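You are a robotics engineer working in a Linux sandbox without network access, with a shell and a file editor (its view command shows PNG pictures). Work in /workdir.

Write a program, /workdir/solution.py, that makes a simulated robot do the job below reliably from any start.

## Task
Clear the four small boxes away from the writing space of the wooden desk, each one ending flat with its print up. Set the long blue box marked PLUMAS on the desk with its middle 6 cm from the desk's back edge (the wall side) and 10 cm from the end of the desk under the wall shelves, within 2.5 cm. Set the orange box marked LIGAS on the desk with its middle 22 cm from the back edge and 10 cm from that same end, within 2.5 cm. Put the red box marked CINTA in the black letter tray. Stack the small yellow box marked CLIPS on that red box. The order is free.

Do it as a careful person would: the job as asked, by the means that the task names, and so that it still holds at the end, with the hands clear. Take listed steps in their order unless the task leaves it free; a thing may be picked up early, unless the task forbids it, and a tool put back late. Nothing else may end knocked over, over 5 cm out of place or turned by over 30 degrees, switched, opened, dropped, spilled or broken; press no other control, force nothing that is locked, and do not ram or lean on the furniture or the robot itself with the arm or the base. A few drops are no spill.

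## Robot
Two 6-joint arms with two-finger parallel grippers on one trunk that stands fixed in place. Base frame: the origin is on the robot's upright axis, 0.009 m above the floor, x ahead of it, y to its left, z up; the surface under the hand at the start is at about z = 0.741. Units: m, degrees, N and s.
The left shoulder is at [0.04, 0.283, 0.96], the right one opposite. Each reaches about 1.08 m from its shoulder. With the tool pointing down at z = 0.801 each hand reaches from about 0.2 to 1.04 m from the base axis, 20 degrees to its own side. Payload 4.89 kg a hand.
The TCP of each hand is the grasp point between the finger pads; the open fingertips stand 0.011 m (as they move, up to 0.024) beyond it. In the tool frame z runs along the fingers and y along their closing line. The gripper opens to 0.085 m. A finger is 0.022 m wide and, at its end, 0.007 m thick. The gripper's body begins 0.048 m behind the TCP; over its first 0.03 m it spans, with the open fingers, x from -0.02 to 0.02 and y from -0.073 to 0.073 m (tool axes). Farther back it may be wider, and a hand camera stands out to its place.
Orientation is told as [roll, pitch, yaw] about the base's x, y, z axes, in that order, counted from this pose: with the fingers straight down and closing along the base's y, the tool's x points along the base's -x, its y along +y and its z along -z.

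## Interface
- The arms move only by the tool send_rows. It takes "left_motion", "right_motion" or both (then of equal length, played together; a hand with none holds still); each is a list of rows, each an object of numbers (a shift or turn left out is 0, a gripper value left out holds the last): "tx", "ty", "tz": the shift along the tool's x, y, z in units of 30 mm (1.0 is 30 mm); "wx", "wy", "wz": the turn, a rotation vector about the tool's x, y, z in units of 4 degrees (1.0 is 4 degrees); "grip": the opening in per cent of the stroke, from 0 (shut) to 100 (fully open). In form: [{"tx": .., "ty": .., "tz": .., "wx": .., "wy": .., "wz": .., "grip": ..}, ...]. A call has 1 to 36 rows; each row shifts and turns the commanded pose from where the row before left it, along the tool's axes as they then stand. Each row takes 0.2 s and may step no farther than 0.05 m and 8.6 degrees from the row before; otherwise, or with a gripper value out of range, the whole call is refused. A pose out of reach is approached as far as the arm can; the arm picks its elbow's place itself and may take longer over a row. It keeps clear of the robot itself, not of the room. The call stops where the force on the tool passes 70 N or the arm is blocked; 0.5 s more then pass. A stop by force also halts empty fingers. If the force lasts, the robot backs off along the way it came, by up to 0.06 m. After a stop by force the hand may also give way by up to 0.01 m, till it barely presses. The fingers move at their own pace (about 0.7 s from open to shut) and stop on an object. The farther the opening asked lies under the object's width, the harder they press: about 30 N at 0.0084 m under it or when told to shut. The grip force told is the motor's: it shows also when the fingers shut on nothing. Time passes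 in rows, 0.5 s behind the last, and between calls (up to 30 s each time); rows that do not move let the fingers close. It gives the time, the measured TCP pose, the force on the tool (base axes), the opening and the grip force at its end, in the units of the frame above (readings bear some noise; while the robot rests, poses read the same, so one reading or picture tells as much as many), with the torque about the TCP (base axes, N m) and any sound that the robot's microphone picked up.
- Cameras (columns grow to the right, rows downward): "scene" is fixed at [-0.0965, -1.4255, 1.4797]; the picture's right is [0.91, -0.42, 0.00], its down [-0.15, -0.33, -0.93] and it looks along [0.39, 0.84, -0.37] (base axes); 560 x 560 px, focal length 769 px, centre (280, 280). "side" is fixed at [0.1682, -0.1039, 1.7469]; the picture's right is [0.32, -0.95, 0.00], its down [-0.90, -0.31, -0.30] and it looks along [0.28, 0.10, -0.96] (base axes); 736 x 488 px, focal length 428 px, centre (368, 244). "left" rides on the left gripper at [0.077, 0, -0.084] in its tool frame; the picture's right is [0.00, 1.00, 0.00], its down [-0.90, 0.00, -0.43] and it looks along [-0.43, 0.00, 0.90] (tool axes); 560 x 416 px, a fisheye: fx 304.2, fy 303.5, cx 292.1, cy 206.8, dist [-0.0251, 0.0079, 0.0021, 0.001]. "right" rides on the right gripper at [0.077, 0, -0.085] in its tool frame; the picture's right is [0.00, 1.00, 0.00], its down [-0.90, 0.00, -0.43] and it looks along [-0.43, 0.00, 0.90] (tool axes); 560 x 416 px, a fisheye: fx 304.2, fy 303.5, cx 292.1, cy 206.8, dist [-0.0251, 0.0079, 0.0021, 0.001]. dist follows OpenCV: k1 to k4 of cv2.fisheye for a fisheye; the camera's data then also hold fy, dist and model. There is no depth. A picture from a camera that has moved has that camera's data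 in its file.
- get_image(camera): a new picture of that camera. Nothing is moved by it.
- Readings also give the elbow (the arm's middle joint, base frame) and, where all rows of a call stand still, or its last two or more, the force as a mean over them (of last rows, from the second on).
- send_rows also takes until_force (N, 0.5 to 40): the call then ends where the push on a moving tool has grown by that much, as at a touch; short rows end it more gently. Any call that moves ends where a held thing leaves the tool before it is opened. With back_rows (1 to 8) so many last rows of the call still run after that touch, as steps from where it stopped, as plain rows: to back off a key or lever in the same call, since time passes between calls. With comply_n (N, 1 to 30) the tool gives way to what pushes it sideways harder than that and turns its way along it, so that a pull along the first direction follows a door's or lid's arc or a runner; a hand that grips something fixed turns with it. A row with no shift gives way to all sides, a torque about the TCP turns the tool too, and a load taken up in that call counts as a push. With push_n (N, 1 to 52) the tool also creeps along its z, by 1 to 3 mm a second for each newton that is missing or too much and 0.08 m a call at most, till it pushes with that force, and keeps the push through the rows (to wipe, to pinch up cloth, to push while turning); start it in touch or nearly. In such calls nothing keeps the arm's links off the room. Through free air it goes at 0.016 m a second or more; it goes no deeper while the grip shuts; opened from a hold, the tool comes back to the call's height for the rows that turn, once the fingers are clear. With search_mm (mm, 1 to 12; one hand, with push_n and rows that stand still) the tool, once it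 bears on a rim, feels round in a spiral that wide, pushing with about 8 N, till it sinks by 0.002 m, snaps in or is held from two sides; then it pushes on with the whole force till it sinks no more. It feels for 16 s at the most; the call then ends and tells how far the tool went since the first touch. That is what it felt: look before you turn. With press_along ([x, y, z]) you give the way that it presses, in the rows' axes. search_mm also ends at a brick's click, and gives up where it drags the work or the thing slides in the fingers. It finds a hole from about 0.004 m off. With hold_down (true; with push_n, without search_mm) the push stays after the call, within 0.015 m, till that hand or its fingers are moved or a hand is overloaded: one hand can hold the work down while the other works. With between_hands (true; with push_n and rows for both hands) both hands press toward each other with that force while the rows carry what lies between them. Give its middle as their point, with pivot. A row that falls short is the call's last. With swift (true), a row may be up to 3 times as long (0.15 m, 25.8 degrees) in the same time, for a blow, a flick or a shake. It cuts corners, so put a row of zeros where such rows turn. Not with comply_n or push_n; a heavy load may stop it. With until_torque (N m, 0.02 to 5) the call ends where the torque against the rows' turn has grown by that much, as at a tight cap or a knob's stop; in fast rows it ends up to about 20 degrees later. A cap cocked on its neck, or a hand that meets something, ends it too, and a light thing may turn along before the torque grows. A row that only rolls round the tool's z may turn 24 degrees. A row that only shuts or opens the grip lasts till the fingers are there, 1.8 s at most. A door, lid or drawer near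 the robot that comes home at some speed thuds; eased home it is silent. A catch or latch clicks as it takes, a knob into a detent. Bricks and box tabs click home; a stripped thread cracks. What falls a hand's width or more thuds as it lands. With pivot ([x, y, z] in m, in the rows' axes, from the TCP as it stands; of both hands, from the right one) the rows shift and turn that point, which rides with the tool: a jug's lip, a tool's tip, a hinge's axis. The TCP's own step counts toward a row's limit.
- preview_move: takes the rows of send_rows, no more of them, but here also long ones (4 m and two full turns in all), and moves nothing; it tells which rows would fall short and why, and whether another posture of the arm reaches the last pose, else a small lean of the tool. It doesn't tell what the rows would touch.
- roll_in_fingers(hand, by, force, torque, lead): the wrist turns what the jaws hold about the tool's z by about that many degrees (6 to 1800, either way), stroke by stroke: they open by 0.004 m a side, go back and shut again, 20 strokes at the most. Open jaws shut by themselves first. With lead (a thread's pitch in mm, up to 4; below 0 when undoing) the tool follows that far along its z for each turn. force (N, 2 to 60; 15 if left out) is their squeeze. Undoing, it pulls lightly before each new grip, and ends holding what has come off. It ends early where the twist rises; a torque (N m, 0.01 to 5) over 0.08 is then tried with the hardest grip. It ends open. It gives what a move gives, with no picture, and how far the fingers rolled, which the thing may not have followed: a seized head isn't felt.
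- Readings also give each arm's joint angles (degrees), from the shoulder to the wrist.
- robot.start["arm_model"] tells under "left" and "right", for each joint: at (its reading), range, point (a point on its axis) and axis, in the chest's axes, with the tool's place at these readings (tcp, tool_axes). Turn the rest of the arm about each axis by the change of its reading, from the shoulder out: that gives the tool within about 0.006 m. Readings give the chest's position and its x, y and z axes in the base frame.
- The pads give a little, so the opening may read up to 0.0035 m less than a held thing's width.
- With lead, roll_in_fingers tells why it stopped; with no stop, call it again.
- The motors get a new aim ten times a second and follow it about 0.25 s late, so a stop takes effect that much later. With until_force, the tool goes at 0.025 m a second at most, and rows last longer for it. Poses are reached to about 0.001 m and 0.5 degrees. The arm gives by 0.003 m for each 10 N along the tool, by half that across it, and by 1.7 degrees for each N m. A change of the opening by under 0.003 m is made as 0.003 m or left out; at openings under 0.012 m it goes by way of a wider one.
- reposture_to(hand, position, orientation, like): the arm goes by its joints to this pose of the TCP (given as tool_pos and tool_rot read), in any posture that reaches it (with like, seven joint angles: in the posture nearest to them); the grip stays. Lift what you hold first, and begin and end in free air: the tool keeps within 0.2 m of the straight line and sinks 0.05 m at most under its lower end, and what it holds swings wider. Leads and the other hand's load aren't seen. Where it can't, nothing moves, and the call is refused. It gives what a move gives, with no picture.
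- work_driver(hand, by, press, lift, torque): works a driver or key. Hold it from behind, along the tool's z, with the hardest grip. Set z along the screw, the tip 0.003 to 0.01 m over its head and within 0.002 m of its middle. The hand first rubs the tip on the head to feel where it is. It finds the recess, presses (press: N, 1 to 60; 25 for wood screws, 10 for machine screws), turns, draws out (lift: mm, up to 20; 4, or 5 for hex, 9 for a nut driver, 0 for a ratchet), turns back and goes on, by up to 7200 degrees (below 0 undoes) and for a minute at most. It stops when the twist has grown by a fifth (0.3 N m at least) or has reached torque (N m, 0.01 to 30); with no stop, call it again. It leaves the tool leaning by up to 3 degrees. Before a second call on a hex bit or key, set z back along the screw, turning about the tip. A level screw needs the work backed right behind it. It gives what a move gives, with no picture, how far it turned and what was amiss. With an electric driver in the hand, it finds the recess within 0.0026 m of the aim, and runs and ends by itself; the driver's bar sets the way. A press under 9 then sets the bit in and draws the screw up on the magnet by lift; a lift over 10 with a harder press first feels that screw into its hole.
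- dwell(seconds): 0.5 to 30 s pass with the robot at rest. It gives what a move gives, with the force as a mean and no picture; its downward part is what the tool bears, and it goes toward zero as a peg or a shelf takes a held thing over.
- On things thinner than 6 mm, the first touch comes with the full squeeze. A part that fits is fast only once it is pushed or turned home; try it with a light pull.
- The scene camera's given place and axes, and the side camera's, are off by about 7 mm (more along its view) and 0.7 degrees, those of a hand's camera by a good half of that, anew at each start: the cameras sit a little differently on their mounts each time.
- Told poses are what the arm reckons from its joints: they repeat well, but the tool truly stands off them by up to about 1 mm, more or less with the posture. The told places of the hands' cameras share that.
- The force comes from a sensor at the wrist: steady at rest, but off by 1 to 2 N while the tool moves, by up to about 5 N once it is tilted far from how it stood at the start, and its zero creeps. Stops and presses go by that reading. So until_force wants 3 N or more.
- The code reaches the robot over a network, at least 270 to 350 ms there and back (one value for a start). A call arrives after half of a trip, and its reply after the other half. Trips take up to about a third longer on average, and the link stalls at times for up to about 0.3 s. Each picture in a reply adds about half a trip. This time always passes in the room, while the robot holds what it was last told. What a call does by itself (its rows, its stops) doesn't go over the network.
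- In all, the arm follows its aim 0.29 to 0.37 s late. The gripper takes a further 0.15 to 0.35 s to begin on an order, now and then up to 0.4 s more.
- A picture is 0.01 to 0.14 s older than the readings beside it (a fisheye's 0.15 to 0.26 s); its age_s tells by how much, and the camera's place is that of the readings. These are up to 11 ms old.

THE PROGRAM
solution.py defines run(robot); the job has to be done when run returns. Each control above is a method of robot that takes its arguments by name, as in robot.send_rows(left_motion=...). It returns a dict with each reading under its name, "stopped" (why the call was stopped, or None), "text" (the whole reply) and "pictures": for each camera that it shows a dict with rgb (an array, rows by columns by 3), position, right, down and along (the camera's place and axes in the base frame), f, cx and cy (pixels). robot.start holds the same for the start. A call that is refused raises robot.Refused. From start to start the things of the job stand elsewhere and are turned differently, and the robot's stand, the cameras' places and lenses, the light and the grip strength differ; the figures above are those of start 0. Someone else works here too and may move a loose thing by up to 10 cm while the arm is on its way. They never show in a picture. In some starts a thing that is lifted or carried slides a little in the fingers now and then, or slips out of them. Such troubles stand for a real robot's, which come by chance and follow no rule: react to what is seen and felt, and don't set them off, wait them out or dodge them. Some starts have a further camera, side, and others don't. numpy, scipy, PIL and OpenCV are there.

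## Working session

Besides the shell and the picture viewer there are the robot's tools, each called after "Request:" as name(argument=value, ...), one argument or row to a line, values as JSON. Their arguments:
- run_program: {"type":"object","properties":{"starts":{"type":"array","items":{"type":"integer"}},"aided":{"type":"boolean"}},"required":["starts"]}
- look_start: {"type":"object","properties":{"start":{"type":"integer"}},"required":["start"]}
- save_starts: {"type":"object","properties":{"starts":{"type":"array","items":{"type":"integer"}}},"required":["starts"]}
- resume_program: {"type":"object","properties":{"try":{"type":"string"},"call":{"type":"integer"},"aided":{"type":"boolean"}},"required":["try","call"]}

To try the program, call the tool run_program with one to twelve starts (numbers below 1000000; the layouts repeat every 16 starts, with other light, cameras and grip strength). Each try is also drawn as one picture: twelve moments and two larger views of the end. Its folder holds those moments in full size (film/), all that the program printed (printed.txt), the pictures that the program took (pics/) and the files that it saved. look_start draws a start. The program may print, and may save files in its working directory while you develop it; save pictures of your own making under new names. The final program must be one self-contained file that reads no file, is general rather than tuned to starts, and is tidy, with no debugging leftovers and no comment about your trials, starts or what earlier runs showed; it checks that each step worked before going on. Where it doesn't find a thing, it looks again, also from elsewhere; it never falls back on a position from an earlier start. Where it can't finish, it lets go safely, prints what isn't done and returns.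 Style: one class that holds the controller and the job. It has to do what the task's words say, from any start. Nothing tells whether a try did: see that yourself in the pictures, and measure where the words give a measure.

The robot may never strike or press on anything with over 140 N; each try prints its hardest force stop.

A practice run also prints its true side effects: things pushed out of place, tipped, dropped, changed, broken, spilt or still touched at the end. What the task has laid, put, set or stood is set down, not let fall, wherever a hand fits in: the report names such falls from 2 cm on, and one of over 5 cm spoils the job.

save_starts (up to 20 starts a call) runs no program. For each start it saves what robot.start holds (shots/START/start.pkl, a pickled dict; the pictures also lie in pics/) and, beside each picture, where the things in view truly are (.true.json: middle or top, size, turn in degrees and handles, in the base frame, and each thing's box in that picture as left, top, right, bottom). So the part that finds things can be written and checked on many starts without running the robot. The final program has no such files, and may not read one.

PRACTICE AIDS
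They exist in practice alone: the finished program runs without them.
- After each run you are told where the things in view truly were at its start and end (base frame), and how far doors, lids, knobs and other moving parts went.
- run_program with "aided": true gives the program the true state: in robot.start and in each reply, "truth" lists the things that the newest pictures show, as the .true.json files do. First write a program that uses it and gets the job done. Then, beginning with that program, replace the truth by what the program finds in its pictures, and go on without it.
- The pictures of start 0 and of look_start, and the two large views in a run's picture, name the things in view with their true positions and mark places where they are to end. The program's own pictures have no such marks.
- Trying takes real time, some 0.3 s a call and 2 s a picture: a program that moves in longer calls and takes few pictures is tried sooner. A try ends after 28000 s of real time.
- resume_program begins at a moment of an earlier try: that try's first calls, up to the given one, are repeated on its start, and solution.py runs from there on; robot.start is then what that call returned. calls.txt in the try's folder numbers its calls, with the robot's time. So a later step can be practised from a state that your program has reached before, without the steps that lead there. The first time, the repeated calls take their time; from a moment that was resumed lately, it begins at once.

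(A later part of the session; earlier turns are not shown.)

```bash
cd /workdir && ls && cat mk.sh && wc -l src/* && cat src/a_head.py src/b_core.py
```

```text
core.py
ed.py
ev.py
fake.py
lib.py
lids.pkl
lids_aff.pkl
lids_mean.pkl
mk.sh
o1.txt
o2.txt
pics
r0.pkl
r20.pkl
r40.pkl
r60.pkl
runs
sc.py
shots
solution.py
src
start0
t1.py
t10.py
t11.py
t12.py
t13.py
t14.py
t2.py
t3.py
t4.py
t5.py
t6.py
t7.py
t8.py
t9.py
#!/bin/sh
cat src/a_head.py src/a_prints.py src/b_core.py src/c_see.py src/d_plan.py src/e_job.py > core.py
cat core.py src/y_log.py > solution.py
   90 src/a_head.py
   76 src/a_prints.py
  213 src/b_core.py
  275 src/c_see.py
  261 src/d_plan.py
  302 src/e_job.py
   15 src/x_aided.py
   24 src/y_log.py
 1256 total
"""Clears the four small boxes away from the writing space of the desk.

The boxes are recognised by the print on their lids, the desk and the tray by
their outlines. Each transfer is planned against a model of the arms and the
furniture, the box is carried low and set down by touch, and every step is
checked with the hand's camera and repeated if it did not work.

Units are metres and radians. A pose is (x, y, z, roll, pitch, yaw) of a tool.
A block is an upright cuboid: (x, y, z, yaw) of its middle and its half sizes.
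The desk's frame has its origin at the top's back corner under the shelves,
with x toward the wall and y along the back edge.
"""
from itertools import product
from types import SimpleNamespace as Record

import cv2
import numpy as np
from scipy import ndimage
from scipy.optimize import least_squares
from scipy.spatial.transform import Rotation

# The job.
SIZES = {
    "PLUMAS": np.array([0.155, 0.055, 0.024]),
    "LIGAS": np.array([0.100, 0.075, 0.045]),
    "CINTA": np.array([0.080, 0.070, 0.034]),
    "CLIPS": np.array([0.070, 0.048, 0.026]),
}
DESK_GOALS = {"PLUMAS": (-0.06, 0.10), "LIGAS": (-0.22, 0.10)}
GOAL_TOLERANCE = 0.018
MAX_ROUNDS = 24

# The furniture, as lowest and highest corners in the desk's frame.
DESK_HEIGHT = 0.75
DESK_DEPTH = 0.655
DESK_THICKNESS = 0.028
FURNITURE = {
    "desk": ((-DESK_DEPTH, 0.0, -0.7), (0.0, 2.1, 0.0)),
    "shelves": ((-0.262, -1.4, 0.398), (0.09, 0.275, 1.4)),
    "bracket": ((-0.2, 0.2, 0.372), (0.09, 0.228, 0.4)),
    "wall": ((0.07, -2.0, -0.7), (0.5, 2.5, 1.4)),
    "monitor": ((-0.45, 1.0, 0.0), (0.0, 2.1, 0.5)),
}
TRAY_SIZE = np.array([0.255, 0.345, 0.065])
TRAY_FLOOR = 0.004
TRAY_WALL = 0.010
TRAY_LIP = 0.009
TRAY_MOUTH = 0.19
PHONE_SIZE = np.array([0.22, 0.22, 0.11])

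# Outlines: upper edges in anticlockwise order, and the contrast on the way out across them.
DESK_OUTLINE = Record(
    shows_in="warmth", contrast=-0.25, bottom=-DESK_THICKNESS,
    edges=(((-DESK_DEPTH, 0.7, 0), (-DESK_DEPTH, 0.04, 0)),
           ((0.04 - DESK_DEPTH, 0, 0), (-0.04, 0, 0)),
           ((0, 0.04, 0), (0, 0.7, 0))))
TRAY_OUTLINE = Record(
    shows_in="light", contrast=0.5, bottom=0.0,
    edges=(((-0.09, -0.1715, 0.008), (0.09, -0.1715, 0.008)),
           ((0.1265, -0.15, 0.065), (0.1265, 0.15, 0.065)),
           ((0.105, 0.1715, 0.065), (-0.105, 0.1715, 0.065)),
           ((-0.1265, 0.15, 0.065), (-0.1265, -0.15, 0.065))))
PHONE_OUTLINE = Record(
    shows_in="light", contrast=0.5, bottom=0.0,
    edges=(((-0.08, -0.1, 0.03), (0.08, -0.1, 0.03)),
           ((0.095, -0.08, 0.03), (0.095, 0.08, 0.03)),
           ((0.08, 0.1, 0.03), (-0.08, 0.1, 0.03)),
           ((-0.095, 0.08, 0.03), (-0.095, -0.08, 0.03))))

# Where on the desk the hands look first, and where else if something is missing.
SURVEY = ((-0.5, 0.12), (-0.08, 0.12), (-0.25, 0.5), (-0.5, 0.45))
SEARCH = ((-0.3, 0.05), (-0.15, 0.35), (-0.62, 0.28), (-0.4, 0.7), (-0.35, 0.28))
PRINT_MATCH = 0.8

# The robot. The sign of a hand is the way along y toward the other arm.
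HANDS = {"right": 1.0, "left": -1.0}
TRUNK = np.array([[0.0, 0.0, 0.76, 0.0, 0.165, 0.56, 0.04],
                  [-0.06, 0.0, 1.3, 0.0, 0.035, 0.035, 0.5]])
UPPER_ARM, FOREARM, WRIST_OFFSET, WRIST_LINK, HAND_LENGTH = 0.425, 0.392, 0.134, 0.1, 0.242
STROKE = 0.085
CAMERA_PLACE = np.array([0.082, 0.0, -0.096])
TOOL_DOWN = np.diag([-1.0, 1.0, -1.0])
UP = np.array([0.0, 0.0, 1.0])

# The handling.
FINGER_PLAY = 0.010
FINGERTIP_GAP = 0.005
SQUEEZE = 0.006
CARRY_GAP = 0.018
OBSTACLE_GAP = 0.024


class DeskClearer:
    """Sees the desk, moves the arms and does the job."""

    def __init__(self, robot):
        self.robot = robot
        self.state = robot.start
        self.mounts = {camera: Record(error=np.zeros(3), quality=0.0)
                       for camera in robot.start["pictures"]}
        self.desk = self.tray = self.phone = None
        self.boxes = {}
        self.lost = set(SIZES)
        self.set_down = set()
        self.parked = []
        self.failed_poses = []
        self.hold = None

    # ---------------------------------------------------------------- geometry

    @staticmethod
    def turn(yaw):
        return Rotation.from_euler("z", yaw).as_matrix()

    @staticmethod
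    def heading(axes):
        return np.arctan2(axes[1, 0], axes[0, 0])

    @staticmethod
    def wrap(angle, period=2 * np.pi):
        return (angle + period / 2) % period - period / 2

    @staticmethod
    def tool_axes(poses):
        return Rotation.from_euler("xyz", poses[..., 3:]).as_matrix() @ TOOL_DOWN

    def shoulder(self, hand):
        start = self.robot.start
        return np.add(start["chest position"], start["arm_model"][hand]["point"][0])

    def pose(self, hand, position, axes):
        """Poses for tool places and axes, with the yaw counted as the wrist can turn."""
        angles = Rotation.from_matrix(axes @ TOOL_DOWN).as_euler("xyz")
        reach = position - HAND_LENGTH * axes[..., 2] - self.shoulder(hand)
        azimuth = self.azimuth(hand, reach)
        angles[..., 2] = azimuth + self.wrap(angles[..., 2] - azimuth)
        return np.concatenate([position, angles], axis=-1)

    @staticmethod
    def azimuth(hand, reach):
        """The way an arm points when its wrist stands at `reach` from the shoulder."""
        radius = np.maximum(np.hypot(reach[..., 0], reach[..., 1]), WRIST_OFFSET)
        return (np.arctan2(reach[..., 1], reach[..., 0])
                - HANDS[hand] * np.arcsin(WRIST_OFFSET / radius))

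    def here(self, hand):
        told = np.r_[self.state[f"{hand}_tool_pos"], np.radians(self.state[f"{hand}_tool_rot"])]
        return self.pose(hand, told[:3], self.tool_axes(told))

    def opening(self, hand):
        return self.state[f"{hand}_gripper_width"]

    @staticmethod
    def into(frame, points):
        """Base coordinates to those of a thing's frame."""
        return (np.asarray(points) - frame.origin) @ frame.axes

    @staticmethod
    def out_of(frame, points):
        """Coordinates in a thing's frame to those of the base."""
        return np.asarray(points) @ frame.axes.T + frame.origin

    def frame(self, place):
        """The upright frame at a place (x, y, z, yaw)."""
        return Record(origin=place[:3], axes=self.turn(place[3]))

    def place(self, frame):
        return np.r_[frame.origin, self.heading(frame.axes)]

    def tool(self, hand):
        pose = self.here(hand)
        return Record(origin=pose[:3], axes=self.tool_axes(pose))

    def with_tool(self, poses, points):
        """Where points of the tool's frame are at each pose."""
        return points @ self.tool_axes(poses).transpose(0, 2, 1) + poses[:, None, :3]

    def block(self, frame, low, high):
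        middle = self.out_of(frame, np.add(low, high) / 2)
        return np.r_[middle, self.heading(frame.axes), np.subtract(high, low) / 2]

    @staticmethod
    def beyond(block, points):
        """How far points lie outside a block's outline, and how far over or under it."""
        x, y, z = (points[..., k] - block[k] for k in range(3))
        cos, sin = np.cos(block[3]), np.sin(block[3])
        along = np.maximum(np.abs(cos * x + sin * y) - block[4], 0)
        across = np.maximum(np.abs(cos * y - sin * x) - block[5], 0)
        return np.sqrt(along ** 2 + across ** 2), np.maximum(np.abs(z) - block[6], 0)

    @staticmethod
    def stance(box):
        """A box's axes and sizes, reordered so that the third axis points up."""
        order = np.roll([0, 1, 2], 2 - np.argmax(np.abs(box.axes[2])))
        axes = box.axes[:, order]
        return axes * [1, *[np.sign(axes[2, 2])] * 2], SIZES[box.name][order]

    def box_block(self, box):
        axes, size = self.stance(box)
        yaw = self.heading(axes)
        return np.r_[box.origin, yaw, np.abs(self.turn(-yaw) @ axes) @ size / 2]

    def tray_blocks(self):
        """The tray's floor, its three walls, and the lip and posts of its open side."""
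        (x, y), top, mouth = TRAY_SIZE[:2] / 2, TRAY_SIZE[2], TRAY_MOUTH / 2
        return [self.block(self.tray, low, high) for low, high in (
            ((-x, -y, 0), (x, y, TRAY_FLOOR)), ((-x, y - TRAY_WALL, 0), (x, y, top)),
            ((-x, -y, 0), (TRAY_WALL - x, y, top)), ((x - TRAY_WALL, -y, 0), (x, y, top)),
            ((-x, -y, 0), (x, TRAY_WALL - y, TRAY_LIP)),
            ((-x, -y, 0), (-mouth, TRAY_WALL - y, top)), ((mouth, -y, 0), (x, TRAY_WALL - y, top)))]

    def loose_blocks(self, but=None):
        """What stands on the desk, leaving out one box."""
        blocks = [self.box_block(box) for name, box in self.boxes.items() if name != but]
        if self.phone:
            blocks.append(self.block(self.phone, PHONE_SIZE * [-0.5, -0.5, 0], PHONE_SIZE * [0.5, 0.5, 1]))
        return blocks + (self.tray_blocks() if self.tray else [])

    def edge_room(self, points):
        """How far points lie inside the desk's edges."""
        x, y, _ = np.moveaxis(self.into(self.desk, points), -1, 0)
        return np.minimum(np.minimum(-x, x + DESK_DEPTH), y)

    # --------------------------------------------------------- the robot's shape

    @staticmethod
    def fingertip(opening):
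        """How far the fingertips stand beyond the TCP at an opening."""
        return 0.024 - 0.013 * np.clip(opening / STROKE, 0, 1) ** 2.5

    def fingers(self, opening):
        """Points on cross sections of both fingers: (finger, section, point, xyz)."""
        tip, pad = self.fingertip(opening), opening / 2
        sections = ((tip, 0.011, pad, pad + 0.007), (tip - 0.008, 0.011, pad, pad + 0.012),
                    (tip - 0.020, 0.011, pad, pad + 0.013), (tip - 0.031, 0.011, pad, pad + 0.014),
                    (tip - 0.037, 0.015, pad, pad + 0.031), (-0.05, 0.02, 0.55 * pad, pad + 0.031),
                    (-0.072, 0.02, 0.0, 0.068))
        return np.array([[[(x, side * y, z) for x in (-half, 0, half)
                           for y in np.linspace(inner, outer, 5)]
                          for z, half, inner, outer in sections] for side in (-1, 1)])

    def arm(self, hand, poses):
        """Balls that cover the arm at each pose, and the room left to its joints' limits."""
        base, tool = self.shoulder(hand), self.tool_axes(poses)
        along = tool[:, :, 2]
        wrist = poses[:, :3] - HAND_LENGTH * along
        azimuth = self.azimuth(hand, wrist - base)
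        ahead = np.stack([np.cos(azimuth), np.sin(azimuth), 0 * azimuth], axis=1)
        inward = HANDS[hand] * np.cross(UP, ahead)
        link = HANDS[hand] * np.cross(along, inward)
        link /= np.linalg.norm(link, axis=1, keepdims=True)
        knuckle = wrist - WRIST_LINK * link
        cuff = knuckle - 0.127 * inward
        out, up = np.sum((cuff - base) * ahead, axis=1), cuff[:, 2] - base[2]
        span = np.hypot(out, up)
        spread = (UPPER_ARM ** 2 + span ** 2 - FOREARM ** 2) / (2 * UPPER_ARM * span)
        slope = (np.arctan2(up, out) + np.arccos(np.clip(spread, -1, 1)))[:, None]
        elbow = base + UPPER_ARM * (np.cos(slope) * ahead + np.sin(slope) * UP) + 0.007 * inward
        camera = poses[:, :3] + tool @ CAMERA_PLACE
        limbs = ((base + 0 * inward, base + 0.07 * inward, 2, 0.07),
                 (base + 0.138 * inward, elbow + 0.131 * inward, 8, 0.058),
                 (elbow + 0.065 * inward, elbow, 2, 0.06),
                 (0.9 * elbow + 0.1 * cuff, cuff, 12, 0.044),
                 (cuff - 0.02 * inward, knuckle, 5, 0.043),
                 (knuckle - 0.015 * link, wrist, 4, 0.043),
                 (wrist - 0.02 * along, wrist + 0.15 * along, 5, 0.044),
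                 (camera, camera, 1, 0.03))
        twist = np.arccos(np.clip(-np.sum(tool[:, :, 0] * link, axis=1), -1, 1))
        room = np.min([UPPER_ARM + FOREARM - span, span - 0.125, 0.1 * (np.radians(172) - twist),
                       np.linalg.norm((wrist - base)[:, :2], axis=1) - 0.17], axis=0)
        return Record(
            balls=np.concatenate([np.linspace(a, b, n, axis=1) for a, b, n, _ in limbs], axis=1),
            radii=np.concatenate([[radius] * n for _, _, n, radius in limbs]),
            room=room, upper=slice(0, 10), hand=slice(-10, None))

    def risk(self, hand, poses, opening, but=None, other_at=None):
        """A cost per pose that grows as the arm nears things or limits; infinite if too near."""
        arm = self.arm(hand, poses)
        costs = np.full(len(poses), np.inf)
        within = arm.room > 0.008
        if not within.any():
            return costs
        balls = arm.balls[within]
        fingers = self.with_tool(poses[within], self.fingers(opening).reshape(-1, 3))
        gaps = [arm.room[within] / 0.008]
        furniture = [self.block(self.desk, *corners) for corners in FURNITURE.values()]
        for block in [*furniture, *TRUNK, *self.loose_blocks(but)]:
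            gaps.append((np.hypot(*self.beyond(block, balls)) - arm.radii).min(axis=1) / 0.012)
            gaps.append(np.hypot(*self.beyond(block, fingers)).min(axis=1) / 0.002)
        other_hand = self.other(hand)
        other = self.arm(other_hand, (self.here(other_hand) if other_at is None else other_at)[None])
        for mine, centres, radii in ((arm.hand, balls[:, arm.upper], arm.radii[arm.upper] + 0.025),
                                     (slice(None, None, 2), other.balls, other.radii + 0.03)):
            apart = np.linalg.norm(balls[:, mine, None] - centres[:, None], axis=3)
            gaps.append((apart - arm.radii[mine, None] - radii).min(axis=(1, 2)) / 0.012)
        gaps = np.array(gaps)
        costs[within] = np.where(gaps.min(axis=0) < 1, np.inf,
                                 (np.maximum(3 - gaps, 0) ** 2).sum(axis=0))
        return costs

    @staticmethod
    def other(hand):
        return "left" if hand == "right" else "right"
```

```bash
cd /workdir && cat src/c_see.py
```

```text
    # ---------------------------------------------------------------- pictures

    def view(self, camera, shot):
        """A picture as maps of light and of warmth of colour, with its camera's true frame."""
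        rgb = shot["rgb"].astype(np.float32) + 10
        black = rgb.max(axis=2) < 0.6 * np.percentile(rgb[..., 0], 80)
        view = Record(camera=camera, shot=shot, origin=np.array(shot["position"]),
                      axes=np.c_[shot["right"], shot["down"], shot["along"]],
                      light=cv2.cvtColor(rgb, cv2.COLOR_RGB2GRAY),
                      reach=np.where(cv2.medianBlur(rgb.max(axis=2), 5) < 16, 0, 9.0),
                      warmth=np.where(black, np.nan, rgb[..., 0] / rgb[..., 2]))
        if camera in HANDS and self.opening(camera) > STROKE - 0.0005:
            self.mounts[camera] = max(self.mounts[camera], self.mount(view), key=lambda m: m.quality)
        view.origin = self.out_of(view, self.mounts[camera].error)
        view.reach = self.sight_reach(view)
        return view

    def sight_reach(self, view):
        """How far each pixel of a view can see before the robot or the lens's rim is in the way."""
        bulges = np.array([way for way in product((-1, 0, 1), repeat=3) if any(way)])
        bulges = bulges / np.linalg.norm(bulges, axis=1, keepdims=True)
        parts = []
        for hand in HANDS:
            fingers = self.out_of(self.tool(hand), self.fingers(self.opening(hand)))
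            parts += [finger[k:k + 2] for finger in fingers for k in range(len(finger) - 1)]
            parts.append(fingers[:, -2:])
            if hand != view.camera:
                arm = self.arm(hand, self.here(hand)[None])
                parts += list(arm.balls[0, :, None] + arm.radii[:, None, None] * bulges)
        reach = view.reach
        for part in (part.reshape(-1, 3) for part in parts):
            if self.into(view, part)[:, 2].min() > 0.005:
                hull = cv2.convexHull(np.int32(np.c_[self.pixels(view, part)]))
                distance = np.linalg.norm(part.mean(axis=0) - view.origin)
                reach = np.minimum(reach, cv2.fillConvexPoly(reach.copy(), hull, distance))
        return cv2.erode(reach, np.ones((7, 7)))

    def pixels(self, view, points):
        """The columns and rows at which points show in a view."""
        x, y, z = np.moveaxis(self.into(view, points), -1, 0)
        shot, radius = view.shot, np.sqrt(x * x + y * y) + 1e-9
        angle = np.minimum(np.arctan2(radius, z), 1.5)
        if shot.get("model") == "fisheye":
            spread = angle * np.polyval([*shot["dist"][::-1], 1], angle ** 2) / radius
        else:
            spread = np.tan(angle) / radius
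        return (shot["cx"] - 0.5 + shot["f"] * spread * x,
                shot["cy"] - 0.5 + shot.get("fy", shot["f"]) * spread * y)

    def sample(self, view, image, points):
        """The values of one of a view's maps at points; NaN where they can't be seen."""
        where = self.pixels(view, points)[::-1]
        values = ndimage.map_coordinates(image, where, float, order=1)
        reach = ndimage.map_coordinates(view.reach, where, order=0)
        return np.where(np.linalg.norm(points - view.origin, axis=-1) < reach, values, np.nan)

    def contrast(self, view, image, points, across, enough):
        """How clearly, from -1 to 1, a map rises across each point."""
        ratio = self.sample(view, image, points + across) / self.sample(view, image, points - across)
        return np.nan_to_num(np.tanh(np.log(ratio) / enough))

    @staticmethod
    def climb(score, guess, steps, span=1):
        """Walks uphill on a grid of that step, until the score grows no more."""
        counts = np.array(sorted(range(-span, span + 1), key=abs))
        moves = np.array(list(product(*(step * counts if step else [0] for step in steps))))
        while True:
            scores = score(guess + moves)
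            if scores.max() <= scores[0] + 1e-6:
                return guess, scores[0]
            guess = guess + moves[np.argmax(scores)]

    def mount(self, view):
        """How far a hand's camera sits off its told place, from the edges of its open fingers."""
        tip, pad = self.fingertip(STROKE), STROKE / 2
        edges = (((0.011, pad + 0.0013, tip - 0.002), (0.011, pad + 0.0013, tip - 0.036), (-0.5, 1, 0)),
                 ((0.011, pad + 0.0075, tip - 0.016), (0.011, pad + 0.0075, tip - 0.036), (0.5, -1, 0)),
                 ((0.011, pad + 0.002, tip - 0.0375), (0.011, pad + 0.007, tip - 0.0375), (0.7, 0, 0.7)),
                 ((0.008, pad + 0.002, tip - 0.0375), (0.008, pad + 0.006, tip - 0.0375), (0.7, 0, 0.7)),
                 ((0.008, pad, tip), (-0.008, pad, tip), (0, -1, 0.4)),
                 ((-0.011, pad, tip - 0.003), (-0.011, pad, tip - 0.034), (-0.5, -1, 0)))
        points = np.concatenate([np.linspace(start, end, 8) for start, end, _ in edges])
        lighter = np.repeat([side for _, _, side in edges], 8, axis=0)
        points, lighter = (np.r_[half, half * [1, -1, 1]] for half in (points, lighter))
        tool, error = self.tool(view.camera), np.zeros(3)
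        for width, span in ((0.0015, 8), (0.0008, 2), (0.0004, 2), (0.0002, 2)):
            def score(errors):
                seeming = self.out_of(tool, points) - (errors @ view.axes.T)[:, None]
                across = max(width, 0.0005) * lighter @ tool.axes.T
                return self.contrast(view, view.light, seeming, across, 0.6).mean(axis=1)
            error, quality = self.climb(score, error, [width] * 3, span)
        return Record(error=error, quality=quality)

    # ---------------------------------------------------- finding desk and tray

    def edge_scores(self, views, shape, places, width):
        """How well each edge of a shape shows in the views, for each place of the shape."""
        axes = self.turn(places[:, 3]).transpose(0, 2, 1)
        count = int(np.clip(0.2 / width, 6, 30))
        edges = np.concatenate([np.linspace(start, end, count) for start, end in shape.edges])
        outward = np.repeat([np.cross(np.sign(np.subtract(end, start)), UP)
                             for start, end in shape.edges], count, axis=0) @ axes
        rim, scores = edges @ axes + places[:, None, :3], 0
        for view in views:
            side_shows = np.sum((view.origin - rim) * outward, axis=2, keepdims=True) > 0
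            points = rim - side_shows * (edges[:, 2:] - shape.bottom) * UP
            scores += self.contrast(view, getattr(view, shape.shows_in), points,
                                    width * outward, shape.contrast)
        return scores.reshape(len(places), -1, count).mean(axis=2)

    def fit_outline(self, views, shape, place, widths=(0.024, 0.012, 0.006, 0.003)):
        """The frame near a place in which a shape's outline shows best, with its edges' scores."""
        for width in widths:
            def score(places):
                return self.edge_scores(views, shape, places, width).sum(axis=1)
            place, _ = self.climb(score, place, width / 3 * np.array([1, 1, 0, 4]))
        found = self.frame(place)
        found.scores = self.edge_scores(views, shape, place[None], max(width, 0.008))[0]
        return found

    def find_outline(self, views, shape, places):
        """The best fit of a shape's outline that grows out of any of these places."""
        scores = self.edge_scores(views, shape, places, 0.033).sum(axis=1)
        fits = [self.fit_outline(views, shape, place, (0.024, 0.012))
                for place in places[np.argsort(-scores)[:12]]]
        return max(fits, key=lambda fit: fit.scores.sum())

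    def find_desk(self, views):
        """The desk's frame, roughly; None unless its end and one of its long edges show."""
        places = np.array(list(product(np.arange(0.5, 1.3, 0.04), np.arange(-0.8, 0.2, 0.04),
                                       [DESK_HEIGHT], np.radians(np.arange(-60, 50, 5)))))
        desk = self.find_outline(views, DESK_OUTLINE, places)
        front, end, back = desk.scores
        return desk if end > 0.5 and front + back > 0.3 else None

    def find_on_desk(self, views, shape, spots):
        """The frame of a dark thing that stands near one of the spots; None if there is none."""
        places = np.array([[*spot, yaw] for spot in spots[self.edge_room(spots) > 0.06]
                           for yaw in np.radians(np.arange(0, 360, 12))])
        found = self.fit_outline(views, shape, self.place(self.find_outline(views, shape, places)))
        return found if np.sort(found.scores)[1] > 0.3 and found.scores.sum() > 1.8 else None

    # ----------------------------------------------------------- finding boxes

    @staticmethod
    def ink(name):
        """A lid's ink, with the rows along the box's y and the columns along its x."""
        return np.float32([[SHADES.index(shade) for shade in row] for row in PRINTS[name][::-1]])

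    def lid_points(self, box):
        """Points on a box's lid: (row, 3, column, 2, xyz) for the cells of its print."""
        rows, columns = len(PRINTS[box.name]), len(PRINTS[box.name][0])
        x, y = np.meshgrid(*((np.arange(n) + 0.5) / n - 0.5 for n in (2 * columns, 3 * rows)))
        points = self.out_of(box, np.dstack([x, y, 0 * x + 0.5]) * SIZES[box.name])
        return points.reshape(rows, 3, columns, 2, 3)

    def lid_light(self, view, box):
        return self.sample(view, view.light, self.lid_points(box)).mean(axis=(1, 3))

    def in_sight(self, view, box):
        """Which cells of a box's lid a view shows, neither hidden nor seen too flatly."""
        cells = self.lid_points(box).mean(axis=(1, 3))
        distances = np.linalg.norm(view.origin - cells, axis=2, keepdims=True)
        rays = (view.origin - cells) / distances
        steep = rays @ box.axes[:, 2] > 0.15 + 130 * distances[..., 0] / view.shot["f"]
        shown = steep & np.isfinite(self.lid_light(view, box))
        on_rays = cells + np.multiply.outer(np.arange(0.012, min(0.15, distances.min()), 0.006), rays)
        for block in self.loose_blocks(but=box.name):
            if shown.any() and self.beyond(block, box.origin)[0] < 0.2:
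                shown &= (np.hypot(*self.beyond(block, on_rays)) > 0.002).all(axis=0)
        return ndimage.binary_erosion(shown)

    def fit_lid(self, view, box, least_shown):
        """The box shifted and turned until its print matches the view; None if it does not."""
        def moved(change):
            x, y, yaw, z, roll, pitch = np.pad(change, (0, 6 - len(change))) / 1000
            turn = Rotation.from_rotvec(20 * np.array([roll, pitch, yaw])).as_matrix()
            return Record(name=box.name, origin=box.origin + [x, y, z], axes=turn @ box.axes)

        def smoothed(cells, blur):
            total, weight = (ndimage.gaussian_filter(shown * part, blur / np.array([0.004, 0.002]),
                                                     mode="constant") for part in (cells, 1.0))
            return total[shown] / weight[shown]

        def pattern(cells, blur):
            cells = np.nan_to_num(cells, nan=128)
            cells = smoothed(cells, blur) - 0.8 * smoothed(cells, 0.015)
            return (cells - cells.mean()) / (cells.std() + 1e-6)

        for blur, freedoms in ((0.003, 4), (0.0012, 6)):
            shown = self.in_sight(view, box)
            if shown.mean() < least_shown:
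                return None
            wanted = pattern(-self.ink(box.name), blur)
            fit = least_squares(lambda change: pattern(self.lid_light(view, moved(change)), blur) - wanted,
                                np.zeros(freedoms), x_scale=3, ftol=1e-3, max_nfev=20)
            box = moved(fit.x)
        return box if 1 - np.mean(fit.fun ** 2) / 2 > PRINT_MATCH else None

    def lid_guesses(self, view, name, height, step=0.0035):
        """Where in a view a box with its middle at that height might be, likeliest first."""
        def detail(image, cells):
            image = cv2.resize(np.float32(image), cells, interpolation=cv2.INTER_AREA)
            return ndimage.gaussian_filter(image, 0.6) - ndimage.gaussian_filter(image, 2.5)

        size, half = SIZES[name], 176
        middle = np.r_[self.out_of(self.desk, [-DESK_DEPTH / 2, 0.4, 0])[:2], height]
        x, y = np.meshgrid(*[(np.arange(-2 * half, 2 * half) - 0.5) * step / 2] * 2)
        plan = self.sample(view, view.light, middle + np.dstack([x, y, 0 * x + size[2] / 2]))
        plan = detail(np.nan_to_num(plan, nan=150), [2 * half] * 2)
        pattern = detail(-self.ink(name), np.round(size[:2] / step).astype(int))[1:-1, 1:-1]
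        guesses = []
        for yaw in np.arange(0, 2 * np.pi, 0.01 / size[0]):
            spin = cv2.getRotationMatrix2D([half] * 2, np.degrees(yaw), 1)
            turned = cv2.warpAffine(plan, spin, plan.shape)
            likeness = cv2.matchTemplate(turned, pattern, cv2.TM_CCORR_NORMED)
            strength = cv2.matchTemplate(turned, pattern, cv2.TM_CCORR) / np.sum(5 * pattern ** 2)
            scores = np.minimum(likeness, strength)
            for peak in np.argwhere(scores >= np.maximum(cv2.dilate(scores, np.ones((7, 7))), 0.45)):
                offset = np.r_[(peak + (np.array(pattern.shape) - 1) / 2 - half)[::-1] * step, 0]
                guesses.append(Record(name=name, origin=middle + self.turn(yaw) @ offset,
                                      axes=self.turn(yaw), match=scores[tuple(peak)]))
        return sorted(guesses, key=lambda guess: -guess.match)

    def follow_box(self, view, box):
        """Finds a box again where it was, or sunk from there; None if it is not there."""
        foot = box.origin[2] - SIZES[box.name][2] / 2 - self.desk.origin[2]
        guesses = (Record(name=box.name, origin=box.origin - sunk * UP, axes=box.axes)
                   for sunk in np.arange(0, np.clip(foot, 0.001, 0.03), 0.005))
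        return next(filter(None, (self.fit_lid(view, guess, 0.3) for guess in guesses)), None)

    def find_box(self, view, name):
        """Searches a whole view for a box; None if it does not show."""
        feet = (0, TRAY_FLOOR + SIZES["CINTA"][2]) if name == "CLIPS" else (0,)
        guesses = (guess for foot in feet for guess in
                   self.lid_guesses(view, name, self.desk.origin[2] + foot + SIZES[name][2] / 2)[:3])
        return next(filter(None, (self.fit_lid(view, guess, 0.5) for guess in guesses)), None)

    def settled(self, view, box):
        """The box set exactly on what is under it, if it was seen to lie about flat on that."""
        tops = [block[2] + block[6] for block in self.loose_blocks(but=box.name)
                if self.beyond(block, box.origin)[0] == 0 and block[2] + block[6] < box.origin[2]]
        gap = box.origin[2] - SIZES[box.name][2] / 2 - max([self.desk.origin[2], *tops])
        doubt = 0.004 + 0.03 * np.sum((box.origin - view.origin) ** 2)
        if gap > doubt or box.axes[2, 2] < np.cos(12 * doubt):
            return box
        return Record(name=box.name, origin=box.origin - gap * UP,
                      axes=self.turn(self.heading(box.axes)))

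    def see_boxes(self, view):
        """Brings the boxes up to date with a hand's view and returns those that were seen."""
        seen = {}
        for name in reversed(SIZES):
            box = None
            if name not in self.lost:
                if self.in_sight(view, self.boxes[name]).mean() < 0.35:
                    continue
                box = self.follow_box(view, self.boxes[name])
            box = box or self.find_box(view, name)
            self.lost.add(name)
            if box:
                self.lost.remove(name)
                seen[name], self.boxes[name] = box, self.settled(view, box)
        return seen

    def see_tray(self, view):
        """Follows the tray if a view shows it clearly and somewhere else."""
        spots = self.desk_grid(0.035)
        if self.tray:
            spots = spots[np.linalg.norm(spots - self.tray.origin, axis=1) < 0.14]
        found = self.find_on_desk([view], TRAY_OUTLINE, spots)
        if found and not (self.tray and found.scores.sum() < 0.6 + self.fit_outline(
                [view], TRAY_OUTLINE, self.place(self.tray), (0.006,)).scores.sum()):
            self.tray = found
```

```bash
cd /workdir && cat src/d_plan.py
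```

```text
    # ---------------------------------------------------------------- planning

    @staticmethod
    def line(*poses, step=0.012):
        """Closely spaced poses on the straight pieces through the given ones."""
        path = [poses[0][None]]
        for start, end in zip(poses, poses[1:]):
            length = max(np.linalg.norm((end - start)[:3]), 0.1 * np.linalg.norm((end - start)[3:]))
            path.append(np.linspace(start, end, int(length / step) + 2)[1:])
        return np.concatenate(path)

    @staticmethod
    def raised(poses, height):
        return poses + np.multiply.outer(height, [0, 0, 1, 0, 0, 0])

    def backed(self, poses, height):
        """Poses drawn back along the fingers until they are that much higher."""
        along = self.tool_axes(poses)[..., 2]
        return np.concatenate([poses[..., :3] + along * height / along[..., 2:], poses[..., 3:]], -1)

    @staticmethod
    def length(*poses):
        steps = np.diff(poses, axis=0)
        return np.linalg.norm(steps * [1, 1, 1, 0.1, 0.1, 0.05], axis=1).sum()

    def desk_grid(self, step, length=0.75):
        spots = product(np.arange(-0.6, 0, step), np.arange(-0.04, length, step), [0])
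        return self.out_of(self.desk, list(spots))

    def safest(self, hand, routes, opening, **scene):
        """The best of (cost, path) pairs, given cheapest first, once their risk is added."""
        best = None
        for cost, path in routes:
            if best and cost >= best.cost - 0.1:
                break
            if np.isinf(self.risk(hand, path[:0:-5], opening, **scene)).any():
                continue
            risks = self.risk(hand, path, opening, **scene)
            risks = risks[min(np.argmax(np.isfinite(risks)), 3):]
            cost += 0.1 * (risks.max() - min(max(risks[0], risks[-1]), 10))
            if cost < (best.cost if best else np.inf):
                best = Record(cost=cost, path=path)
        return best

    def free_route(self, hand, start, end, opening, other_at=None):
        """A path for the empty hand, kept high where there is room; None if there is none."""
        def over(pose, height):
            return self.raised(pose, max(self.desk.origin[2] + height - pose[2], 0))

        high, highest = 0.14, max(start[2], end[2]) - self.desk.origin[2]
        detours = []
        for height in (high, max(high, highest)):
            first, last = over(start, height), over(end, height)
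            detours += [(0, [first, last]), (0.2, [last]), (0.2, [first])]
        for spot in self.desk_grid(0.11):
            early, late = (np.r_[spot[:2], pose[2:]] for pose in (start, end))
            for cost, low in ((0.1, high), (0.15, 0.1), (0.2, 0)):
                detours += [
                    (cost, [over(start, low), over(early, low), over(early, high), over(end, high)]),
                    (cost, [over(start, high), over(late, high), over(late, low), over(end, low)])]
        detours.append((0.4, [(start + end) / 2]))
        risks = iter(self.risk(hand, np.concatenate([vias for _, vias in detours]), opening,
                               other_at=other_at))
        ranked = sorted(((cost + self.length(start, *vias, end), vias) for cost, vias in detours
                         if np.isfinite([next(risks) for _ in vias]).all()), key=lambda r: r[0])
        routes = ((cost, self.line(start, *vias, end)) for cost, vias in ranked)
        return self.safest(hand, routes, opening, other_at=other_at)

    def outline(self, hold):
        """Points along the edges of a held box, in the tool's frame."""
        size = SIZES[hold.name]
        grid = np.array(list(product(*(np.linspace(-1, 1, int(s / 0.02) + 2) for s in size[:2]),
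                                     (-1, 1))))
        return self.out_of(hold, grid[np.abs(grid[:, :2]).max(axis=1) == 1] * size / 2)

    def carry_route(self, hold, start, end, other_at=None):
        """A path that keeps a held box low over the desk and lifts it only over obstacles."""
        tips = self.fingers(hold.width)[:, [0, 1, 4]].reshape(-1, 3)
        shape = np.concatenate([self.outline(hold), tips])
        blocks = self.loose_blocks(but=hold.name)
        foot = self.desk.origin[2]

        def over_obstacles(vias, step):
            path = self.line(start, *vias, end, step=step)
            points = self.with_tool(path, shape)
            moved = np.minimum(*(np.linalg.norm((points - points[k])[..., :2], axis=2).max(axis=1)
                                 for k in (0, -1)))
            berth = np.minimum(0.3 * moved, 0.018)[:, None]
            lowest = points[..., 2].min(axis=1)
            lift, crowding = foot + CARRY_GAP - lowest, 0
            for block in blocks:
                aside, _ = self.beyond(block, points)
                needed = block[2] + block[6] + OBSTACLE_GAP - points[..., 2]
                lift = np.maximum(lift, (needed - 8 * np.maximum(aside - berth, 0)).max(axis=1))
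                crowding += np.maximum(1 - aside.min(axis=1) / 0.06, 0) * (block[6] > 0.01)
            middles = self.with_tool(path, hold.origin[None])[:, 0]
            toll = (1 + crowding + 100 * (lowest + lift - foot - CARRY_GAP)
                    + 200 * np.maximum(0.05 - self.edge_room(middles), 0))
            strides = np.linalg.norm(np.diff(path, axis=0) * [1, 1, 0, 0.1, 0.1, 0.1], axis=1)
            return toll[1:] @ strides, self.raised(path, lift)

        detours = [[]] + [[np.r_[spot[:2], (start + share * (end - start))[2:]]]
                          for spot in self.desk_grid(0.09) for share in (0, 0.5, 1)]
        ranked = sorted(((over_obstacles(vias, 0.02)[0], vias) for vias in detours
                         if self.length(start, *vias, end) < self.length(start, end) + 0.5),
                        key=lambda r: r[0])
        routes = ((cost, self.line(start, *over_obstacles(vias, 0.005)[1], end))
                  for cost, vias in ranked[:40])
        return self.safest(hold.hand, routes, hold.width, but=hold.name, other_at=other_at)

    def grasps(self, hand, box, other_at):
        """The ways in which a hand can take a box, with their costs."""
        axes, size = self.stance(box)
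        options = []
        deepest = min(size[2] - FINGERTIP_GAP, 0.036)
        manners = [(np.radians(lean), deepest) for lean in (0, 15, -15, 30, -30, 42, 54)] + [(0, 0.013)]
        for quarter, (lean, depth), shift in product(range(4), manners, (0, -0.12, 0.12, -0.24, 0.24)):
            length, width = size[quarter % 2], size[1 - quarter % 2]
            if width > STROKE - 0.004:
                continue
            facing = axes @ self.turn(quarter * np.pi / 2)
            tool = facing @ Rotation.from_euler("y", lean).as_matrix() @ TOOL_DOWN
            pad_height = size[2] / 2 - depth + 0.011 * (np.cos(lean) + abs(np.sin(lean)))
            tcp = (box.origin + facing @ [shift * length, 0, pad_height]
                   - (self.fingertip(width) - 0.011) * tool[:, 2])
            options.append(Record(
                hand=hand, name=box.name, width=width, opening=min(width + FINGER_PLAY, STROKE),
                origin=(box.origin - tcp) @ tool, axes=tool.T @ box.axes,
                pose=self.pose(hand, tcp, tool), height=size[2],
                cost=4 * lean ** 2 + 60 * abs(shift) * length + 20 * (width - size[:2].min())
                + 8 * (width + FINGER_PLAY > STROKE + 0.001) + 6 * (depth < deepest)))
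        for grasp in options:
            grasp.hover = self.backed(grasp.pose, grasp.height + 0.045)
            way_in = np.linspace(grasp.hover, grasp.pose, 5)
            grasp.cost += (self.risk(hand, way_in, grasp.opening, box.name, other_at).max()
                           + 0.5 * self.length(self.here(hand), grasp.hover)
                           + sum(5 for pose in self.failed_poses
                                 if self.length(pose, grasp.pose) < 0.025))
        return [grasp for grasp in options if np.isfinite(grasp.cost)]

    def placing(self, hold, origins, axes):
        """The tool poses that bring a held box to these places and axes."""
        tool = axes @ hold.axes.T
        return self.pose(hold.hand, origins - tool @ hold.origin, tool)

    def placements(self, hold, spots, other_at=None):
        """The tool pose and the cost of setting a held box down on each spot."""
        poses = self.placing(hold, spots.origins, spots.axes)
        costs = spots.costs + 0.25 * np.abs(poses[:, 5] - hold.pose[5])
        costs[self.tool_axes(poses)[:, 2, 2] > -0.55] = np.inf
        for check in (self.backed(poses, hold.height + 0.004), poses):
            left = np.isfinite(costs)
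            if left.any():
                costs[left] += self.risk(hold.hand, check[left], hold.opening, hold.name, other_at)
        return poses, costs

    def spots(self, name, feet, yaws, costs):
        """Places for a box, from the middles of its foot, without those that are not free."""
        size = SIZES[name]
        origins, axes = feet + UP * size[2] / 2, self.turn(yaws)
        rim = self.outline(Record(name=name, origin=np.zeros(3), axes=np.eye(3)))
        rim = rim[rim[:, 2] < 0] + 0.006 * UP
        points = np.r_[rim, rim * [0.5, 0.5, 1]] @ axes.transpose(0, 2, 1) + origins[:, None]
        costs = costs + 250 * np.maximum(0.003 - self.edge_room(points).min(axis=1), 0)
        for block in self.loose_blocks(but=name):
            aside, over = self.beyond(block, points)
            gap = np.where(over > 0, 1, aside).min(axis=1)
            costs = costs + np.where(gap < 0.008, np.inf, 100 * np.maximum(0.03 - gap, 0))
        free = np.isfinite(costs)
        return Record(origins=origins[free], axes=axes[free], costs=costs[free])

    def support(self, name):
        """The frame in which a box's goal is given, and the middle of its foot there."""
        if name in DESK_GOALS:
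            return self.desk, np.r_[DESK_GOALS[name], 0]
        if name == "CINTA":
            return self.tray, UP * TRAY_FLOOR
        return self.boxes.get("CINTA"), UP * SIZES["CINTA"][2] / 2

    def goal_spots(self, name):
        """The places that fulfil the job for a box; squared up and exact ones cost least."""
        frame, foot = self.support(name)
        if name in DESK_GOALS:
            shifts = [(0, 0, 0), (-0.007, 0, 2), (-0.006, -0.007, 4)]
            askew = np.radians(np.r_[-7.5, 7.5, np.arange(-165, 181, 15)])
            turns = zip(askew - np.pi / 2, 5 * np.sqrt(np.abs(askew)))
        elif name == "CINTA":
            shifts = [(x, y, 30 * np.hypot(x, y))
                      for x, y in product((0, -0.035, 0.035), (0, -0.06, 0.06))]
            turns = [(yaw, 0.3 * abs(np.sin(2 * yaw))) for yaw in np.arange(12) * np.pi / 6]
        else:
            shifts = [(0, 0, 0)]
            turns = [(yaw, 2 * abs(np.sin(2 * yaw)) + abs(np.sin(yaw)))
                     for yaw in np.arange(24) * np.pi / 12]
        x, y, shift_cost, yaw, turn_cost = np.array([a + b for a, b in product(shifts, turns)]).T
        return self.spots(name, self.out_of(frame, foot + np.c_[x, y, 0 * x]),
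                          self.heading(frame.axes) + yaw, shift_cost + turn_cost)

    def spare_spots(self, name):
        """Roomy places in the middle of the desk, for a box that can't go to its goal yet."""
        feet, yaws = map(np.array, zip(*product(self.desk_grid(0.07), np.arange(4) * np.pi / 2)))
        room = np.min([self.edge_room(feet)] + [self.beyond(block, feet)[0]
                                                for block in self.loose_blocks(but=name)], axis=0)
        goals = self.out_of(self.desk, [(*goal, 0) for goal in DESK_GOALS.values()])
        room = np.minimum(room, np.linalg.norm(feet[:, None] - goals, axis=2).min(axis=1) - 0.06)
        costs = 100 * np.maximum(0.12 - room, 0) + 5 * np.hypot(feet[:, 0] - 0.5, feet[:, 1])
        return self.spots(name, feet, self.heading(self.desk.axes) + yaws,
                          np.where(room < 0.04, np.inf, costs))

    def plan(self, name, spots, hands=HANDS):
        """The best way to bring a box to one of the spots; None if there is none."""
        if not len(spots.costs):
            return None
        rests = {hand: self.rest_pose(self.other(hand)) for hand in hands}
        grasps = [grasp for hand in hands
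                  for grasp in self.grasps(hand, self.boxes[name], rests[hand])]
        queue = [Record(cost=grasp.cost, grasp=grasp, pose=None) for grasp in grasps]
        while queue:
            queue.sort(key=lambda entry: entry.cost)
            option = queue.pop(0)
            grasp, rest = option.grasp, rests[option.grasp.hand]
            if option.pose is None:
                poses, costs = self.placements(grasp, spots, rest)
                k = np.argmin(costs)
                if np.isfinite(costs[k]):
                    queue.append(Record(cost=grasp.cost + costs[k], grasp=grasp, pose=poses[k]))
                continue
            carry = self.carry_route(grasp, grasp.pose, self.raised(option.pose, CARRY_GAP), rest)
            ways = ((self.here(grasp.hand), grasp.hover),
                    (self.backed(option.pose, grasp.height + 0.004), self.rest_pose(grasp.hand)))
            if carry and all(self.free_route(grasp.hand, *way, STROKE, rest) for way in ways):
                option.cost += carry.cost
                return option
            queue = [entry for entry in queue if entry.grasp.hand != grasp.hand
                     or not np.allclose(entry.grasp.axes, grasp.axes)]
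        return None

    def rest_pose(self, hand):
        """Where a hand waits: drawn in, high, and out to its own side."""
        ahead, aside = np.array(list(product((0.36, 0.3, 0.24), np.arange(-0.12, 0.25, 0.04)))).T
        poses = np.zeros((len(ahead), 6))
        poses[:, :3] = self.shoulder(hand) + np.c_[ahead, HANDS[hand] * aside, 0 * ahead + 0.08]
        mirrored = poses[0] * [1, -1, 1, 1, 1, 1]
        costs = self.risk(hand, poses, STROKE, other_at=mirrored) + 3 * aside - ahead
        return poses[np.argmin(costs)]

    def viewpoints(self, target):
        """Hands and poses from which a point shows well, clear of the fingers; best first."""
        yaw, lean, distance = np.array(list(product(
            np.radians(np.arange(-75, 76, 15)), np.radians([0, 15, 30]), (0.42, 0.33)))).T
        poses = np.c_[np.zeros((len(yaw), 4)), -lean, yaw]
        sight = CAMERA_PLACE + np.outer(distance, [-0.26, 0, 0.97])
        poses[:, :3] = target - np.einsum("nij,nj->ni", self.tool_axes(poses), sight)
        options = []
        for hand in HANDS:
            costs = (self.risk(hand, poses, STROKE, other_at=self.rest_pose(self.other(hand)))
                     + lean - 3 * distance + 0.3 * np.abs(yaw - self.heading(self.desk.axes))
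                     + [self.length(self.here(hand), pose) for pose in poses])
            options += [(cost, hand, pose) for cost, pose in zip(costs, poses) if np.isfinite(cost)]
        return [option[1:] for option in sorted(options, key=lambda option: option[0])]
```

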